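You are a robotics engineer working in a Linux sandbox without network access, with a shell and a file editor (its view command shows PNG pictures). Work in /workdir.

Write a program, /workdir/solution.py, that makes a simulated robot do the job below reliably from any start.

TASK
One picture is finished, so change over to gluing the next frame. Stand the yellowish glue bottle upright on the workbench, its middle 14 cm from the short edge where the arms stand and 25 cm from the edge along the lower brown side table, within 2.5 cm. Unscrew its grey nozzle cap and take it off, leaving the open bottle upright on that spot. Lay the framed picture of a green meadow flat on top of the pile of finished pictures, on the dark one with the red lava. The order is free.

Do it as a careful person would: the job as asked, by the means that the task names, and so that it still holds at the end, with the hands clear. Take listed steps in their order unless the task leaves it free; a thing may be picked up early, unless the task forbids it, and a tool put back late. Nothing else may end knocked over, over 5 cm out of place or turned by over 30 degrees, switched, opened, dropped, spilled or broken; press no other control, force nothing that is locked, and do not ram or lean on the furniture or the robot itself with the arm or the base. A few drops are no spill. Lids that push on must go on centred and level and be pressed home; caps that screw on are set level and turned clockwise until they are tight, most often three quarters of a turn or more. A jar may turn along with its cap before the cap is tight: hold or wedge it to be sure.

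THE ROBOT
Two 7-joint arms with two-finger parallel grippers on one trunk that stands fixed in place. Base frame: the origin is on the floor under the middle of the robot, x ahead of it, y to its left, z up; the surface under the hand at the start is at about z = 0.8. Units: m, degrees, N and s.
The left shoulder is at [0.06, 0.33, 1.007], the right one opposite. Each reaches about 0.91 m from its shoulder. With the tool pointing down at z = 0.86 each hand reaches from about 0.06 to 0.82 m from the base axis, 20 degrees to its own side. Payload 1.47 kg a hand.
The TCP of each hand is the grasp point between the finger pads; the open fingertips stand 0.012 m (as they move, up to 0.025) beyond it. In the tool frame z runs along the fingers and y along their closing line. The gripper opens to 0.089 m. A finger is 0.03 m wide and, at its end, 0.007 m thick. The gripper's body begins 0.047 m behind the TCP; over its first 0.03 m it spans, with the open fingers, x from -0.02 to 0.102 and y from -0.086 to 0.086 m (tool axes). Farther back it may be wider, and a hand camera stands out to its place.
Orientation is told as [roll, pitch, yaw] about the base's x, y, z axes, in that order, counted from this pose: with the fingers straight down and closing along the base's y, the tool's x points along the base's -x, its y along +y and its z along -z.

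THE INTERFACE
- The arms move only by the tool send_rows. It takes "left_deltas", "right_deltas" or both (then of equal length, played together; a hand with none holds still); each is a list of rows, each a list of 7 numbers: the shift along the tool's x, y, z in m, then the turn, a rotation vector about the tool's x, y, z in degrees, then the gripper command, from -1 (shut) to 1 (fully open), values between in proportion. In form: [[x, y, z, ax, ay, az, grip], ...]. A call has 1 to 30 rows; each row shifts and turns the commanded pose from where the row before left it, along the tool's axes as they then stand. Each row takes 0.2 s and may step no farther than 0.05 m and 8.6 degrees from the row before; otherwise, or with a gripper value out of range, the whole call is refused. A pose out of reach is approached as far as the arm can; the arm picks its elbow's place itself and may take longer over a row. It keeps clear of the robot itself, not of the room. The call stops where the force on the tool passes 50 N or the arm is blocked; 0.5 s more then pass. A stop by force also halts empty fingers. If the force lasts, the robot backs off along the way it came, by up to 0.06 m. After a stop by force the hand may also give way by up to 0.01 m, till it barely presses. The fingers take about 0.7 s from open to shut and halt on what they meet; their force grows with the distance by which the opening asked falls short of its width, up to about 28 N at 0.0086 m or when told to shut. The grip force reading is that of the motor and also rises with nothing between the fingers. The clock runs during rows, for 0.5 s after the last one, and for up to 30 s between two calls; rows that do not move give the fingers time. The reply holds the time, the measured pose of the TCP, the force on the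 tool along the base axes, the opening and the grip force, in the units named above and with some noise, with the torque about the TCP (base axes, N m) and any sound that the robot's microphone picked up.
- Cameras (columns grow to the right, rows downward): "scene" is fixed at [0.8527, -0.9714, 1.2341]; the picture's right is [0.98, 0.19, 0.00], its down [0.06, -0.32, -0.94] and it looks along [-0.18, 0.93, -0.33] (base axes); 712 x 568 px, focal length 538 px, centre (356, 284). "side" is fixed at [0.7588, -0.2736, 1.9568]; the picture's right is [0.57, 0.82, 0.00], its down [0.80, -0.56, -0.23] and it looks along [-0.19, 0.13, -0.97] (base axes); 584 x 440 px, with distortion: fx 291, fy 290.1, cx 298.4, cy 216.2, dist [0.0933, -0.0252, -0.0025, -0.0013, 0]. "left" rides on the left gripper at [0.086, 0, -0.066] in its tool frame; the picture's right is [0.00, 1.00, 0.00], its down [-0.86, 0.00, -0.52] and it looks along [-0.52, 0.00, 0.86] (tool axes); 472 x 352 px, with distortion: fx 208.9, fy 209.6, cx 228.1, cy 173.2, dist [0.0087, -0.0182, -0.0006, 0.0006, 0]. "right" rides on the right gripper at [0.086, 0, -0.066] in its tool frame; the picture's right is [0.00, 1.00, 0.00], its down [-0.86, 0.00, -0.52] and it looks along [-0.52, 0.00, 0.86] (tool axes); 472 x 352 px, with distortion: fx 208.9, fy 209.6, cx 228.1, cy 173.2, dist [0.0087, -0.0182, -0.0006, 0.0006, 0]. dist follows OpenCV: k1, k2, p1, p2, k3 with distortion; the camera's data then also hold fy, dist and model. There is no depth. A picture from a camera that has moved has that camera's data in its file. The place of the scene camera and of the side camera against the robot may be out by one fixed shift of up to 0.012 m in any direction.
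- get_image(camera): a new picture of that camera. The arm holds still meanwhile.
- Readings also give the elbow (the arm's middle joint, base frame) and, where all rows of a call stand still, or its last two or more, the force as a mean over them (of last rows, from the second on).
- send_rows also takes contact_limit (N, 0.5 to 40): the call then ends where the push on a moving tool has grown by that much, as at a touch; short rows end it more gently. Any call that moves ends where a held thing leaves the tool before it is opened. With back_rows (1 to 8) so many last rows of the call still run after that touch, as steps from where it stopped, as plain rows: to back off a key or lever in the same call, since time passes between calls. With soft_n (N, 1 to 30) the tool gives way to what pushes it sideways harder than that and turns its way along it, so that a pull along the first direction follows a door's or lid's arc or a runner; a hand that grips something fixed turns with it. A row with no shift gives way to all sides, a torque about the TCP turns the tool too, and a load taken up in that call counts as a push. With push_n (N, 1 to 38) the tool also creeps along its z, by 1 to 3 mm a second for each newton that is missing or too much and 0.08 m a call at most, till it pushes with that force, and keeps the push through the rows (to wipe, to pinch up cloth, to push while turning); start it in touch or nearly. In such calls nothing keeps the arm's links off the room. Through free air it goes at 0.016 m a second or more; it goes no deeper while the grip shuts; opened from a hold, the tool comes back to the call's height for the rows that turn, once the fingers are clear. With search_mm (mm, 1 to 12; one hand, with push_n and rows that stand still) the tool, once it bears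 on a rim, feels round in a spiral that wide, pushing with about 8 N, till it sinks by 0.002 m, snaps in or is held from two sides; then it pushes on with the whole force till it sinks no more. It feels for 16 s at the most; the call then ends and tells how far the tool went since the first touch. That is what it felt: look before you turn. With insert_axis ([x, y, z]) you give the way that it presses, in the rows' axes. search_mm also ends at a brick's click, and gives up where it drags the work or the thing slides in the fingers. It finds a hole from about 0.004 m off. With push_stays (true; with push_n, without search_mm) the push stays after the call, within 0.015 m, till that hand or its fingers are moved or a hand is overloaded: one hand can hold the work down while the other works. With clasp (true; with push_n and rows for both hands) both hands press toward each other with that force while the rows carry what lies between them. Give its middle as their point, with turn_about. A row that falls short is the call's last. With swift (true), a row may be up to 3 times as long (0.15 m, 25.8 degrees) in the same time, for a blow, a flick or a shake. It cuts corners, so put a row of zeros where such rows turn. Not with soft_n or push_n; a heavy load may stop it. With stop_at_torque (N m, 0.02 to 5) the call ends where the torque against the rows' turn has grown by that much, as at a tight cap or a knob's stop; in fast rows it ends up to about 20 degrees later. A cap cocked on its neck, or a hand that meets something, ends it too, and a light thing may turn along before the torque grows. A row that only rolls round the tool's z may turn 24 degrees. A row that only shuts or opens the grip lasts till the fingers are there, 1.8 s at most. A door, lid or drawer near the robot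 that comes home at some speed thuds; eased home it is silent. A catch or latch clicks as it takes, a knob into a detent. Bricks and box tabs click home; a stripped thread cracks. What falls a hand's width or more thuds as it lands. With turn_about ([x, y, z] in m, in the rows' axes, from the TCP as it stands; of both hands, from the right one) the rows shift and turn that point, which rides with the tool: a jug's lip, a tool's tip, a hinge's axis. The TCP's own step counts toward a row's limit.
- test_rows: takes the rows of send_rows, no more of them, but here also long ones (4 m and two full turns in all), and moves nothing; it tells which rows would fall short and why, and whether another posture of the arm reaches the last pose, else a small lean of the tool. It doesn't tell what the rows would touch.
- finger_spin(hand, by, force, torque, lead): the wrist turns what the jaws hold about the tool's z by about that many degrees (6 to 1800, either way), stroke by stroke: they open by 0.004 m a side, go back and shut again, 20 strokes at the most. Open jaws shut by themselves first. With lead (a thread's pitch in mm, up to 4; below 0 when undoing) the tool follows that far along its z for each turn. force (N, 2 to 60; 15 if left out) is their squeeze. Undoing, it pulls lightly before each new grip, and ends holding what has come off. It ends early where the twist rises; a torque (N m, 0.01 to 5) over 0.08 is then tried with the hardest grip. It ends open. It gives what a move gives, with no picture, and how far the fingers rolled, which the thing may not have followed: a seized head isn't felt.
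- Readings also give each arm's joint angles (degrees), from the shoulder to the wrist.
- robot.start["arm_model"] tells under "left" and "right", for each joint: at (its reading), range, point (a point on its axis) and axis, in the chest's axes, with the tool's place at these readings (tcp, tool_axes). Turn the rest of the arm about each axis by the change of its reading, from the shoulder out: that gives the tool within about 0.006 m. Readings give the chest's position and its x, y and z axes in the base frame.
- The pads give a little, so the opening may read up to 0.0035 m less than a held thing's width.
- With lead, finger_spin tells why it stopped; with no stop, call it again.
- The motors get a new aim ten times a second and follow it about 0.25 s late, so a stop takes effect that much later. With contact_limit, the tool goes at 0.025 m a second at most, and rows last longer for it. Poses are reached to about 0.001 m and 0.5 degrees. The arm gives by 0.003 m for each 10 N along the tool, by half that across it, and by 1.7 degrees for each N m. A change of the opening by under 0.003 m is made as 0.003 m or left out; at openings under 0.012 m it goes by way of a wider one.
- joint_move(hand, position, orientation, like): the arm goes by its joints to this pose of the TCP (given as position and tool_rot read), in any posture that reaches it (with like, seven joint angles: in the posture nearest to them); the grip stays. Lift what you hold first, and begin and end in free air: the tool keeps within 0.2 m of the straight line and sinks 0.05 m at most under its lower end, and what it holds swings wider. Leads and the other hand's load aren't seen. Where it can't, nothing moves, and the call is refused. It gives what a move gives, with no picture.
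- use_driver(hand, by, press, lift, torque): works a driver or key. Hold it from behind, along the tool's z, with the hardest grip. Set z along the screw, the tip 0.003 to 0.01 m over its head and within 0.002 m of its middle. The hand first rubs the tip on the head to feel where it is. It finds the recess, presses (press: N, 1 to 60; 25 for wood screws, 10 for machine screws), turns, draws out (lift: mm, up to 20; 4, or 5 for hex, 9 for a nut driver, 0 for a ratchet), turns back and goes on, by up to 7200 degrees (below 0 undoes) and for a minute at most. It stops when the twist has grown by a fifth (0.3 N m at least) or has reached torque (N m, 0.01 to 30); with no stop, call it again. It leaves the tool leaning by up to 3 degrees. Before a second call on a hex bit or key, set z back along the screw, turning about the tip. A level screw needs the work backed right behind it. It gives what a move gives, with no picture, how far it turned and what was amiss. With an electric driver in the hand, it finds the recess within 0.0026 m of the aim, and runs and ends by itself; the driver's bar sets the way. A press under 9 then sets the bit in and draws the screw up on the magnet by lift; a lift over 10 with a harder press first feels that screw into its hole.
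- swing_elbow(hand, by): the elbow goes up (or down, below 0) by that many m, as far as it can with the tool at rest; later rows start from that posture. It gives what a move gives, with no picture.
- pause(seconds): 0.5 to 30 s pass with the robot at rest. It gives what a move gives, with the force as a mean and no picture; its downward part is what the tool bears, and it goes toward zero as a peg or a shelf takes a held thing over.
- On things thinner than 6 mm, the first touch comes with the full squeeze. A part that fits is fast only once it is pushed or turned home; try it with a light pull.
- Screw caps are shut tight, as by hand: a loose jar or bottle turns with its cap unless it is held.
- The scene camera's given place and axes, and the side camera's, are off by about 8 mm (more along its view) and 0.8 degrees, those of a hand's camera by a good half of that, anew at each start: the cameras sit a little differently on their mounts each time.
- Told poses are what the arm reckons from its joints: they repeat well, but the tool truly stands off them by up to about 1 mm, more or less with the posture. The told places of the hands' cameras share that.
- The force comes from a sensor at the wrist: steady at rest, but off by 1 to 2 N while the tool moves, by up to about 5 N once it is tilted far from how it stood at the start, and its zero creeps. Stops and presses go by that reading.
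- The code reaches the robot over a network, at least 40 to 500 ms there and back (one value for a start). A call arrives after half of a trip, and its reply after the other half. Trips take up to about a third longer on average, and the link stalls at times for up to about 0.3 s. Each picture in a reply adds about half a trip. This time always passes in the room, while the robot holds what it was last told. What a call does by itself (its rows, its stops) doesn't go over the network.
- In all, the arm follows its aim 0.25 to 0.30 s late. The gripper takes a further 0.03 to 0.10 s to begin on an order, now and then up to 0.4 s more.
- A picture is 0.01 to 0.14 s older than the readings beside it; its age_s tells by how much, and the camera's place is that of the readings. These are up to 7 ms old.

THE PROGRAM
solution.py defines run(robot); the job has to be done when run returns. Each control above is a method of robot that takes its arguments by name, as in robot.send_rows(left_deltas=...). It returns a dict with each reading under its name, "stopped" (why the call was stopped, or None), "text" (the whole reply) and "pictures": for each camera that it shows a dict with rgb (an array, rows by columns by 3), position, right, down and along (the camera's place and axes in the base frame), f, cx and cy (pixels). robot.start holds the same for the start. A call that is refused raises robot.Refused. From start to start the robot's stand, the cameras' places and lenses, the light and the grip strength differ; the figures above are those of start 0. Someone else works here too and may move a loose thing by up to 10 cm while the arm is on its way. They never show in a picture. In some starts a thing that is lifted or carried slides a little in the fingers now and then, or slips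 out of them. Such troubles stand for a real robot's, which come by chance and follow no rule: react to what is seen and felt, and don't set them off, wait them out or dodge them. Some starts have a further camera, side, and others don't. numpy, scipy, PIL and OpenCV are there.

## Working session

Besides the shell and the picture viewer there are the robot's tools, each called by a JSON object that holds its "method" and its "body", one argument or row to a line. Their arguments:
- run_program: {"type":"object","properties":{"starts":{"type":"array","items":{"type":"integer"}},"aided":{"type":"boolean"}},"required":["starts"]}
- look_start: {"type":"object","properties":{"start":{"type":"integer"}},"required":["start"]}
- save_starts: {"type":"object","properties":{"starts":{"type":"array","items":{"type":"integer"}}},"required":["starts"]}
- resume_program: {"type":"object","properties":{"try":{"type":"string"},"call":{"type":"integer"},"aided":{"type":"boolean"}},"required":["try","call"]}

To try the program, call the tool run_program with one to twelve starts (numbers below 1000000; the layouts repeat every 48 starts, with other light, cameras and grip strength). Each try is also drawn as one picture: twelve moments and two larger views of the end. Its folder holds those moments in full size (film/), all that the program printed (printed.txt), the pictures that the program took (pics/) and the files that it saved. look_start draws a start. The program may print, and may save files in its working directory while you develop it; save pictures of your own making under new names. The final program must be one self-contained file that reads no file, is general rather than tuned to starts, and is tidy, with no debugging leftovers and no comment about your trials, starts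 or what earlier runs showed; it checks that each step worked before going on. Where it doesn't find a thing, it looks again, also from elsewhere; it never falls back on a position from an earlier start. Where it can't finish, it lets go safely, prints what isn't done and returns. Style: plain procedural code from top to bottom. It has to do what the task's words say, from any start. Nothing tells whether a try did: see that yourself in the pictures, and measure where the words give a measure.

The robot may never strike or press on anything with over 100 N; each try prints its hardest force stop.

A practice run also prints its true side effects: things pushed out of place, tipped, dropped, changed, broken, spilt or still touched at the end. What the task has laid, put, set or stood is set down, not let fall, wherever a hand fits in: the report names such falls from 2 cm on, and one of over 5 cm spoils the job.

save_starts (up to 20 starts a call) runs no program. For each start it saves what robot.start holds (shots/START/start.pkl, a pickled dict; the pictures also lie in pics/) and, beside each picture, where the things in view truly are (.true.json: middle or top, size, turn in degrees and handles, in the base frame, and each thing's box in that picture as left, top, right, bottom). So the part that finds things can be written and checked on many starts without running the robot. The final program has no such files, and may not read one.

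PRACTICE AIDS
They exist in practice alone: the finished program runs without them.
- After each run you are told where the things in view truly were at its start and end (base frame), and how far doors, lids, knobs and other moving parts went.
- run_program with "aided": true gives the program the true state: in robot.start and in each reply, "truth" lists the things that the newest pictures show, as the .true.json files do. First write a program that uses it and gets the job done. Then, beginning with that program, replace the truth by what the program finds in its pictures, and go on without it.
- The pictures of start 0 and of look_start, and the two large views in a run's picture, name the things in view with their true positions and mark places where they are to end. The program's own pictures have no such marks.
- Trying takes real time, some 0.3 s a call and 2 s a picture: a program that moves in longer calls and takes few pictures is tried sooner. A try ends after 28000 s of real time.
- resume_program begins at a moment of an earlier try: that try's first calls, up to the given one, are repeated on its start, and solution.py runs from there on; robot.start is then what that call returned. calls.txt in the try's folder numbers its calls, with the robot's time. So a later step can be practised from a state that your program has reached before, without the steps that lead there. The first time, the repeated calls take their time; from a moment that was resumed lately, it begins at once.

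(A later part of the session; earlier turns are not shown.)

{"method": "run_program", "body": {
  "starts": [26,27,29,30,31,32,34,35,36],
  "aided": true
}}

```text
start 26: the program ran to its end; ended at 228 s after 106 calls; force stops 0; side effects: none; picture: runs/044_start26/film.png
truly, at the start (base frame, m): glue bottle middle [0.425, 0.146, 0.834], turned -26.0 degrees; workbench front top [0.44, -0.03, 0.8], turned -90.0 degrees; framed meadow picture middle [0.73, 0.19, 0.877], turned -90.0 degrees; framed volcano picture middle [0.878, -0.201, 0.877], turned -86.0 degrees; nozzle cap middle [0.464, 0.229, 0.834], turned -26.0 degrees; empty picture frame middle [0.387, 0.144, 0.811], turned -92.0 degrees; staple gun middle [0.426, -0.366, 0.811], turned -73.0 degrees; staple gun lever middle [0.382, -0.368, 0.811], turned to -0.0 degrees (shut 0.0, open 26.0)
truly, at the end (base frame, m): glue bottle middle [0.399, -0.17, 0.866], turned 168.0 degrees; workbench front top [0.44, -0.03, 0.8], turned -90.0 degrees; framed meadow picture middle [0.73, 0.19, 0.877], turned -90.0 degrees; framed volcano picture middle [0.878, -0.201, 0.877], turned -86.0 degrees; magazine catch middle [0.456, -0.429, 0.811], turned to -0.0 degrees (shut 0.0, open 28.0); packing tape roll middle [0.411, -0.538, 0.799], turned -90.0 degrees; staple gun lever middle [0.382, -0.368, 0.811], turned to -0.0 degrees (shut 0.0, open 26.0); staple magazine middle [0.462, -0.386, 0.811], slid to 0.0003 (shut 0.0, open 0.09); staple gun middle [0.426, -0.366, 0.811], turned -73.0 degrees; board offcut middle [0.419, -0.493, 0.776], turned -90.0 degrees; board offcut middle [0.493, -0.383, 0.801], turned -90.0 degrees; moulding chip middle [0.458, -0.525, 0.777],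 turned -90.0 degrees
truly, parts that move: staple gun lever turns from 0 (shut) to 26 (open) degrees: -0 at the start, -0 to -0 on the way, -0 at the end; staple magazine slides from 0 (shut) to 90 (open) mm: 0.3 at the start, 0.3 to 0.3 on the way, 0.3 at the end; magazine catch turns from 0 (shut) to 28 (open) degrees: -0 at the start, -0 to -0 on the way, -0 at the end
26 ('bottle', 0, 0.09, -90)
Done: the meadow picture lies on the pile and the open bottle stands on its spot.

start 27: the program ran to its end; ended at 223 s after 115 calls; force stops 0; side effects: none; picture: runs/044_start27/film.png
truly, at the start (base frame, m): glue bottle middle [0.425, 0.146, 0.834], turned -26.0 degrees; workbench front top [0.44, -0.03, 0.8], turned -90.0 degrees; framed meadow picture middle [0.73, 0.19, 0.877], turned -90.0 degrees; framed volcano picture middle [0.878, -0.202, 0.877], turned -86.0 degrees; nozzle cap middle [0.465, 0.229, 0.834], turned -26.0 degrees; empty picture frame middle [0.388, 0.144, 0.811], turned -92.0 degrees; staple gun middle [0.426, -0.366, 0.811], turned -73.0 degrees; staple gun lever middle [0.382, -0.368, 0.811], turned to -0.0 degrees (shut 0.0, open 26.0); staple magazine middle [0.462, -0.386, 0.811], slid to 0.0003 (shut 0.0, open 0.09)
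truly, at the end (base frame, m): glue bottle middle [0.394, -0.167, 0.866], turned 168.0 degrees; workbench front top [0.44, -0.03, 0.8], turned -90.0 degrees; framed meadow picture middle [0.73, 0.19, 0.877], turned -90.0 degrees; framed volcano picture middle [0.878, -0.202, 0.877], turned -86.0 degrees; magazine catch middle [0.456, -0.429, 0.811], turned to -0.0 degrees (shut 0.0, open 28.0); packing tape roll middle [0.411, -0.538, 0.799], turned -90.0 degrees; staple gun lever middle [0.382, -0.368, 0.811], turned to -0.0 degrees (shut 0.0, open 26.0); staple magazine middle [0.462, -0.386, 0.811], slid to 0.0003 (shut 0.0, open 0.09); staple gun middle [0.426, -0.366, 0.811], turned -73.0 degrees; board offcut middle [0.419, -0.493, 0.776], turned -90.0 degrees
truly, parts that move: staple gun lever turns from 0 (shut) to 26 (open) degrees: -0 at the start, -0 to -0 on the way, -0 at the end; staple magazine slides from 0 (shut) to 90 (open) mm: 0.3 at the start, 0.3 to 0.3 on the way, 0.3 at the end; magazine catch turns from 0 (shut) to 28 (open) degrees: -0 at the start, -0 to -0 on the way, -0 at the end
27 ('bottle', 0, 0.18, 90)
Done: the meadow picture lies on the pile and the open bottle stands on its spot.

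start 29: the program ran to its end; ended at 215 s after 119 calls; force stops 0; side effects: none; picture: runs/044_start29/film.png
truly, at the start (base frame, m): glue bottle middle [0.425, 0.146, 0.834], turned -26.0 degrees; workbench front top [0.44, -0.03, 0.8], turned -90.0 degrees; framed meadow picture middle [0.73, 0.19, 0.877], turned -90.0 degrees; framed volcano picture middle [0.878, -0.202, 0.877], turned -86.0 degrees; nozzle cap middle [0.465, 0.229, 0.834], turned -26.0 degrees; empty picture frame middle [0.388, 0.144, 0.811], turned -92.0 degrees; staple gun middle [0.426, -0.366, 0.811], turned -73.0 degrees; staple gun lever middle [0.382, -0.368, 0.811], turned to -0.0 degrees (shut 0.0, open 26.0); staple magazine middle [0.462, -0.386, 0.811], slid to 0.0003 (shut 0.0, open 0.09); board offcut middle [0.493, -0.383, 0.801], turned -90.0 degrees; magazine catch middle [0.456, -0.429, 0.811], turned to -0.0 degrees (shut 0.0, open 28.0); framed night sky picture middle [0.827, -0.194, 0.855], turned -90.0 degrees; framed lagoon picture middle [0.818, -0.198, 0.833], turned -1.0 degrees
truly, at the end (base frame, m): glue bottle middle [0.396, -0.168, 0.866], turned 169.0 degrees; workbench front top [0.44, -0.03, 0.8], turned -90.0 degrees; framed meadow picture middle [0.73, 0.19, 0.877], turned -90.0 degrees; framed volcano picture middle [0.878, -0.202, 0.877], turned -86.0 degrees; magazine catch middle [0.456, -0.429, 0.811], turned to -0.0 degrees (shut 0.0, open 28.0); packing tape roll middle [0.411, -0.538, 0.799], turned -90.0 degrees; staple gun lever middle [0.382, -0.368, 0.811], turned to -0.0 degrees (shut 0.0, open 26.0); staple magazine middle [0.462, -0.386, 0.811], slid to 0.0003 (shut 0.0, open 0.09); staple gun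 middle [0.426, -0.366, 0.811], turned -73.0 degrees; board offcut middle [0.419, -0.493, 0.776], turned -90.0 degrees; board offcut middle [0.493, -0.383, 0.801], turned -90.0 degrees; moulding chip middle [0.458, -0.525, 0.777], turned -90.0 degrees
truly, parts that move: staple gun lever turns from 0 (shut) to 26 (open) degrees: -0 at the start, -0 to -0 on the way, -0 at the end; staple magazine slides from 0 (shut) to 90 (open) mm: 0.3 at the start, 0.3 to 0.3 on the way, 0.3 at the end; magazine catch turns from 0 (shut) to 28 (open) degrees: -0 at the start, -0 to -0 on the way, -0 at the end
29 ('bottle', 0, 0.11, -90)
The cap is off, but it slipped out of the fingers and lies where it fell.
Done: the meadow picture lies on the pile and the open bottle stands on its spot.

start 30: the program ran to its end; ended at 254 s after 116 calls; force stops 0; side effects: none; picture: runs/044_start30/film.png
truly, at the start (base frame, m): glue bottle middle [0.425, 0.146, 0.834], turned -26.0 degrees; workbench front top [0.44, -0.03, 0.8], turned -90.0 degrees; framed meadow picture middle [0.73, 0.19, 0.877], turned -90.0 degrees; framed volcano picture middle [0.878, -0.202, 0.877], turned -86.0 degrees; nozzle cap middle [0.465, 0.229, 0.834], turned -26.0 degrees; empty picture frame middle [0.388, 0.144, 0.811], turned -92.0 degrees; staple gun middle [0.426, -0.366, 0.811], turned -73.0 degrees; staple gun lever middle [0.382, -0.368, 0.811], turned to -0.0 degrees (shut 0.0, open 26.0); staple magazine middle [0.462, -0.386, 0.811], slid to 0.0003 (shut 0.0, open 0.09); board offcut middle [0.493, -0.383, 0.801], turned -90.0 degrees; magazine catch middle [0.456, -0.429, 0.811], turned to -0.0 degrees (shut 0.0, open 28.0)
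truly, at the end (base frame, m): glue bottle middle [0.395, -0.168, 0.866], turned 168.0 degrees; workbench front top [0.44, -0.03, 0.8], turned -90.0 degrees; framed meadow picture middle [0.73, 0.19, 0.877], turned -90.0 degrees; framed volcano picture middle [0.878, -0.202, 0.877], turned -86.0 degrees; magazine catch middle [0.456, -0.429, 0.811], turned to -0.0 degrees (shut 0.0, open 28.0); packing tape roll middle [0.411, -0.538, 0.799], turned -90.0 degrees; staple gun lever middle [0.382, -0.368, 0.811], turned to -0.0 degrees (shut 0.0, open 26.0); staple magazine middle [0.462, -0.386, 0.811], slid to 0.0003 (shut 0.0, open 0.09); staple gun middle [0.426, -0.366, 0.811], turned -73.0 degrees; board offcut middle [0.419, -0.493, 0.776], turned -90.0 degrees
truly, parts that move: staple gun lever turns from 0 (shut) to 26 (open) degrees: -0 at the start, -0 to -0 on the way, -0 at the end; staple magazine slides from 0 (shut) to 90 (open) mm: 0.3 at the start, 0.3 to 0.3 on the way, 0.3 at the end; magazine catch turns from 0 (shut) to 28 (open) degrees: -0 at the start, -0 to -0 on the way, -0 at the end
30 ('bottle', 0.08, 0.3, 180)
Done: the meadow picture lies on the pile and the open bottle stands on its spot.

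start 31: the program ran to its end; ended at 279 s after 137 calls; force stops 0; side effects: none; picture: runs/044_start31/film.png
truly, at the start (base frame, m): glue bottle middle [0.425, 0.146, 0.834], turned -26.0 degrees; workbench front top [0.44, -0.03, 0.8], turned -90.0 degrees; framed meadow picture middle [0.73, 0.19, 0.877], turned -90.0 degrees; framed volcano picture middle [0.878, -0.201, 0.877], turned -86.0 degrees; staple gun middle [0.426, -0.366, 0.811], turned -73.0 degrees; nozzle cap middle [0.464, 0.229, 0.834], turned -26.0 degrees; empty picture frame middle [0.387, 0.144, 0.811], turned -92.0 degrees; staple gun lever middle [0.382, -0.368, 0.811], turned to -0.0 degrees (shut 0.0, open 26.0); staple magazine middle [0.462, -0.386, 0.811], slid to 0.0003 (shut 0.0, open 0.09); board offcut middle [0.493, -0.383, 0.801], turned -90.0 degrees; magazine catch middle [0.456, -0.429, 0.811], turned to -0.0 degrees (shut 0.0, open 28.0); framed night sky picture middle [0.827, -0.194, 0.855], turned -90.0 degrees; framed lagoon picture middle [0.818, -0.198, 0.833], turned -1.0 degrees
truly, at the end (base frame, m): glue bottle middle [0.398, -0.168, 0.866], turned -117.0 degrees; workbench front top [0.44, -0.03, 0.8], turned -90.0 degrees; framed meadow picture middle [0.73, 0.19, 0.877], turned -90.0 degrees; framed volcano picture middle [0.878, -0.201, 0.877], turned -86.0 degrees; magazine catch middle [0.458, -0.426, 0.811], turned to -0.0 degrees (shut 0.0, open 28.0); packing tape roll middle [0.411, -0.538, 0.799], turned -90.0 degrees; staple gun lever middle [0.387, -0.36, 0.811], turned to -0.0 degrees (shut 0.0, open 26.0); staple magazine middle [0.466, -0.383, 0.811], slid to 0.0003 (shut 0.0, open 0.09); staple gun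 middle [0.431, -0.36, 0.811], turned -76.0 degrees; board offcut middle [0.419, -0.493, 0.776], turned -90.0 degrees; board offcut middle [0.493, -0.383, 0.801], turned -90.0 degrees; moulding chip middle [0.458, -0.525, 0.777], turned -90.0 degrees
truly, parts that move: staple gun lever turns from 0 (shut) to 26 (open) degrees: -0 at the start, -0 to -0 on the way, -0 at the end; staple magazine slides from 0 (shut) to 90 (open) mm: 0.3 at the start, 0.3 to 0.3 on the way, 0.3 at the end; magazine catch turns from 0 (shut) to 28 (open) degrees: -0 at the start, -0 to -0 on the way, -0 at the end
31 ('bottle', 0.1, -0.06, -60)
Done: the meadow picture lies on the pile and the open bottle stands on its spot.

start 32: the program ran to its end; ended at 270 s after 138 calls; force stops 0; side effects: none; picture: runs/044_start32/film.png
truly, at the start (base frame, m): glue bottle middle [0.425, 0.146, 0.834], turned -26.0 degrees; workbench front top [0.44, -0.03, 0.8], turned -90.0 degrees; framed meadow picture middle [0.73, 0.19, 0.877], turned -90.0 degrees; framed volcano picture middle [0.878, -0.202, 0.877], turned -86.0 degrees; staple gun middle [0.426, -0.366, 0.811], turned -73.0 degrees; nozzle cap middle [0.465, 0.229, 0.834], turned -26.0 degrees; staple gun lever middle [0.382, -0.368, 0.811], turned to -0.0 degrees (shut 0.0, open 26.0); staple magazine middle [0.462, -0.386, 0.811], slid to 0.0003 (shut 0.0, open 0.09); empty picture frame middle [0.388, 0.144, 0.811], turned -92.0 degrees; board offcut middle [0.493, -0.383, 0.801], turned -90.0 degrees; magazine catch middle [0.456, -0.429, 0.811], turned to -0.0 degrees (shut 0.0, open 28.0); board offcut middle [0.419, -0.493, 0.776], turned -90.0 degrees; framed night sky picture middle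 [0.827, -0.194, 0.855], turned -90.0 degrees; framed lagoon picture middle [0.818, -0.198, 0.833], turned -1.0 degrees; packing tape roll middle [0.411, -0.538, 0.799], turned -90.0 degrees
truly, at the end (base frame, m): glue bottle middle [0.398, -0.168, 0.866], turned 169.0 degrees; workbench front top [0.44, -0.03, 0.8], turned -90.0 degrees; framed meadow picture middle [0.73, 0.19, 0.877], turned -90.0 degrees; framed volcano picture middle [0.878, -0.202, 0.877], turned -86.0 degrees; magazine catch middle [0.456, -0.429, 0.811], turned to -0.0 degrees (shut 0.0, open 28.0); packing tape roll middle [0.411, -0.538, 0.799], turned -90.0 degrees; staple gun lever middle [0.382, -0.368, 0.811], turned to -0.0 degrees (shut 0.0, open 26.0); staple magazine middle [0.462, -0.386, 0.811], slid to 0.0003 (shut 0.0, open 0.09); staple gun middle [0.426, -0.366, 0.811], turned -73.0 degrees; board offcut middle [0.419, -0.493, 0.776], turned -90.0 degrees; board offcut middle [0.493, -0.383, 0.801], turned -90.0 degrees; moulding chip middle [0.458, -0.525, 0.777], turned -90.0 degrees
truly, parts that move: staple gun lever turns from 0 (shut) to 26 (open) degrees: -0 at the start, -0 to -0 on the way, -0 at the end; staple magazine slides from 0 (shut) to 90 (open) mm: 0.3 at the start, 0.3 to 0.3 on the way, 0.3 at the end; magazine catch turns from 0 (shut) to 28 (open) degrees: -0 at the start, -0 to -0 on the way, -0 at the end
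32 ('bottle', 0.04, -0.04, 100)
Done: the meadow picture lies on the pile and the open bottle stands on its spot.

start 34: the program ran to its end; ended at 307 s after 147 calls; force stops 0; side effects: none; picture: runs/044_start34/film.png
truly, at the start (base frame, m): glue bottle middle [0.425, 0.146, 0.834], turned -26.0 degrees; workbench front top [0.44, -0.03, 0.8], turned -90.0 degrees; framed meadow picture middle [0.73, 0.19, 0.877], turned -90.0 degrees; framed volcano picture middle [0.878, -0.202, 0.877], turned -86.0 degrees; nozzle cap middle [0.465, 0.229, 0.834], turned -26.0 degrees; empty picture frame middle [0.388, 0.144, 0.811], turned -92.0 degrees; staple gun middle [0.426, -0.366, 0.811], turned -73.0 degrees; staple gun lever middle [0.382, -0.368, 0.811], turned to -0.0 degrees (shut 0.0, open 26.0); staple magazine middle [0.462, -0.386, 0.811], slid to 0.0003 (shut 0.0, open 0.09); magazine catch middle [0.456, -0.429, 0.811], turned to -0.0 degrees (shut 0.0, open 28.0)
truly, at the end (base frame, m): glue bottle middle [0.402, -0.169, 0.866], turned 169.0 degrees; workbench front top [0.44, -0.03, 0.8], turned -90.0 degrees; framed meadow picture middle [0.73, 0.19, 0.877], turned -90.0 degrees; framed volcano picture middle [0.878, -0.202, 0.877], turned -86.0 degrees; magazine catch middle [0.456, -0.429, 0.811], turned to -0.0 degrees (shut 0.0, open 28.0); packing tape roll middle [0.411, -0.538, 0.799], turned -90.0 degrees; staple gun lever middle [0.382, -0.368, 0.811], turned to -0.0 degrees (shut 0.0, open 26.0); staple magazine middle [0.462, -0.386, 0.811], slid to 0.0003 (shut 0.0, open 0.09); staple gun middle [0.426, -0.366, 0.811], turned -73.0 degrees; board offcut middle [0.419, -0.493, 0.776], turned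 -90.0 degrees
truly, parts that move: staple gun lever turns from 0 (shut) to 26 (open) degrees: -0 at the start, -0 to -0 on the way, -0 at the end; staple magazine slides from 0 (shut) to 90 (open) mm: 0.3 at the start, 0.3 to 0.3 on the way, 0.3 at the end; magazine catch turns from 0 (shut) to 28 (open) degrees: -0 at the start, -0 to -0 on the way, -0 at the end
34 ('bottle', 0.03, 0.02, 130)
Done: the meadow picture lies on the pile and the open bottle stands on its spot.

start 35: the program ran to its end; ended at 306 s after 142 calls; force stops 0; side effects: none; picture: runs/044_start35/film.png
truly, at the start (base frame, m): glue bottle middle [0.425, 0.146, 0.834], turned -26.0 degrees; workbench front top [0.44, -0.03, 0.8], turned -90.0 degrees; framed meadow picture middle [0.73, 0.19, 0.877], turned -90.0 degrees; framed volcano picture middle [0.878, -0.202, 0.877], turned -86.0 degrees; nozzle cap middle [0.465, 0.229, 0.834], turned -26.0 degrees; empty picture frame middle [0.388, 0.144, 0.811], turned -92.0 degrees; staple gun middle [0.426, -0.366, 0.811], turned -73.0 degrees; staple gun lever middle [0.382, -0.368, 0.811], turned to -0.0 degrees (shut 0.0, open 26.0); staple magazine middle [0.462, -0.386, 0.811], slid to 0.0003 (shut 0.0, open 0.09)
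truly, at the end (base frame, m): glue bottle middle [0.398, -0.168, 0.866], turned 168.0 degrees; workbench front top [0.44, -0.03, 0.8], turned -90.0 degrees; framed meadow picture middle [0.73, 0.19, 0.877], turned -90.0 degrees; framed volcano picture middle [0.878, -0.202, 0.877], turned -86.0 degrees; magazine catch middle [0.456, -0.429, 0.811], turned to -0.0 degrees (shut 0.0, open 28.0); packing tape roll middle [0.411, -0.538, 0.799], turned -90.0 degrees; staple gun lever middle [0.382, -0.368, 0.811], turned to -0.0 degrees (shut 0.0, open 26.0); staple magazine middle [0.462, -0.386, 0.811], slid to 0.0003 (shut 0.0, open 0.09); staple gun middle [0.426, -0.366, 0.811], turned -73.0 degrees; board offcut middle [0.419, -0.493, 0.776], turned -90.0 degrees; staple box middle [0.563, -0.518, 0.789], turned 179.0 degrees
truly, parts that move: staple gun lever turns from 0 (shut) to 26 (open) degrees: -0 at the start, -0 to -0 on the way, -0 at the end; staple magazine slides from 0 (shut) to 90 (open) mm: 0.3 at the start, 0.3 to 0.3 on the way, 0.3 at the end; magazine catch turns from 0 (shut) to 28 (open) degrees: -0 at the start, -0 to -0 on the way, -0 at the end
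35 ('upright', 40)
The cap is off, but it slipped out of the fingers and lies where it fell.
Done: the meadow picture lies on the pile and the open bottle stands on its spot.

start 36: the program ran to its end; ended at 190 s after 102 calls; force stops 0; side effects: none; picture: runs/044_start36/film.png
truly, at the start (base frame, m): glue bottle middle [0.425, 0.146, 0.834], turned -26.0 degrees; workbench front top [0.44, -0.03, 0.8], turned -90.0 degrees; framed meadow picture middle [0.73, 0.19, 0.877], turned -90.0 degrees; framed volcano picture middle [0.878, -0.202, 0.877], turned -86.0 degrees; nozzle cap middle [0.465, 0.229, 0.834], turned -26.0 degrees; staple gun middle [0.426, -0.366, 0.811], turned -73.0 degrees; staple gun lever middle [0.382, -0.368, 0.811], turned to -0.0 degrees (shut 0.0, open 26.0); staple magazine middle [0.462, -0.386, 0.811], slid to 0.0003 (shut 0.0, open 0.09); empty picture frame middle [0.388, 0.144, 0.811], turned -92.0 degrees; board offcut middle [0.493, -0.383, 0.801], turned -90.0 degrees; magazine catch middle [0.456, -0.429, 0.811], turned to -0.0 degrees (shut 0.0, open 28.0); board offcut middle [0.419, -0.493, 0.776], turned -90.0 degrees; framed night sky picture middle [0.827, -0.194, 0.855], turned -90.0 degrees
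truly, at the end (base frame, m): glue bottle middle [0.398, -0.169, 0.866], turned 166.0 degrees; workbench front top [0.44, -0.03, 0.8], turned -90.0 degrees; framed meadow picture middle [0.73, 0.19, 0.877], turned -90.0 degrees; framed volcano picture middle [0.878, -0.202, 0.877], turned -86.0 degrees; magazine catch middle [0.456, -0.429, 0.811], turned to -0.0 degrees (shut 0.0, open 28.0); packing tape roll middle [0.411, -0.538, 0.799], turned -90.0 degrees; staple gun lever middle [0.382, -0.368, 0.811], turned to -0.0 degrees (shut 0.0, open 26.0); staple magazine middle [0.462, -0.386, 0.811], slid to 0.0003 (shut 0.0, open 0.09); staple gun middle [0.426, -0.366, 0.811], turned -73.0 degrees; board offcut middle [0.419, -0.493, 0.776], turned -90.0 degrees; board offcut middle [0.493, -0.383, 0.801], turned -90.0 degrees; staple box middle [0.563, -0.518, 0.789], turned 179.0 degrees
truly, parts that move: staple gun lever turns from 0 (shut) to 26 (open) degrees: -0 at the start, -0 to -0 on the way, -0 at the end; staple magazine slides from 0 (shut) to 90 (open) mm: 0.3 at the start, 0.3 to 0.3 on the way, 0.3 at the end; magazine catch turns from 0 (shut) to 28 (open) degrees: -0 at the start, -0 to -0 on the way, -0 at the end
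36 ('upright', 10)
Done: the meadow picture lies on the pile and the open bottle stands on its spot.
```

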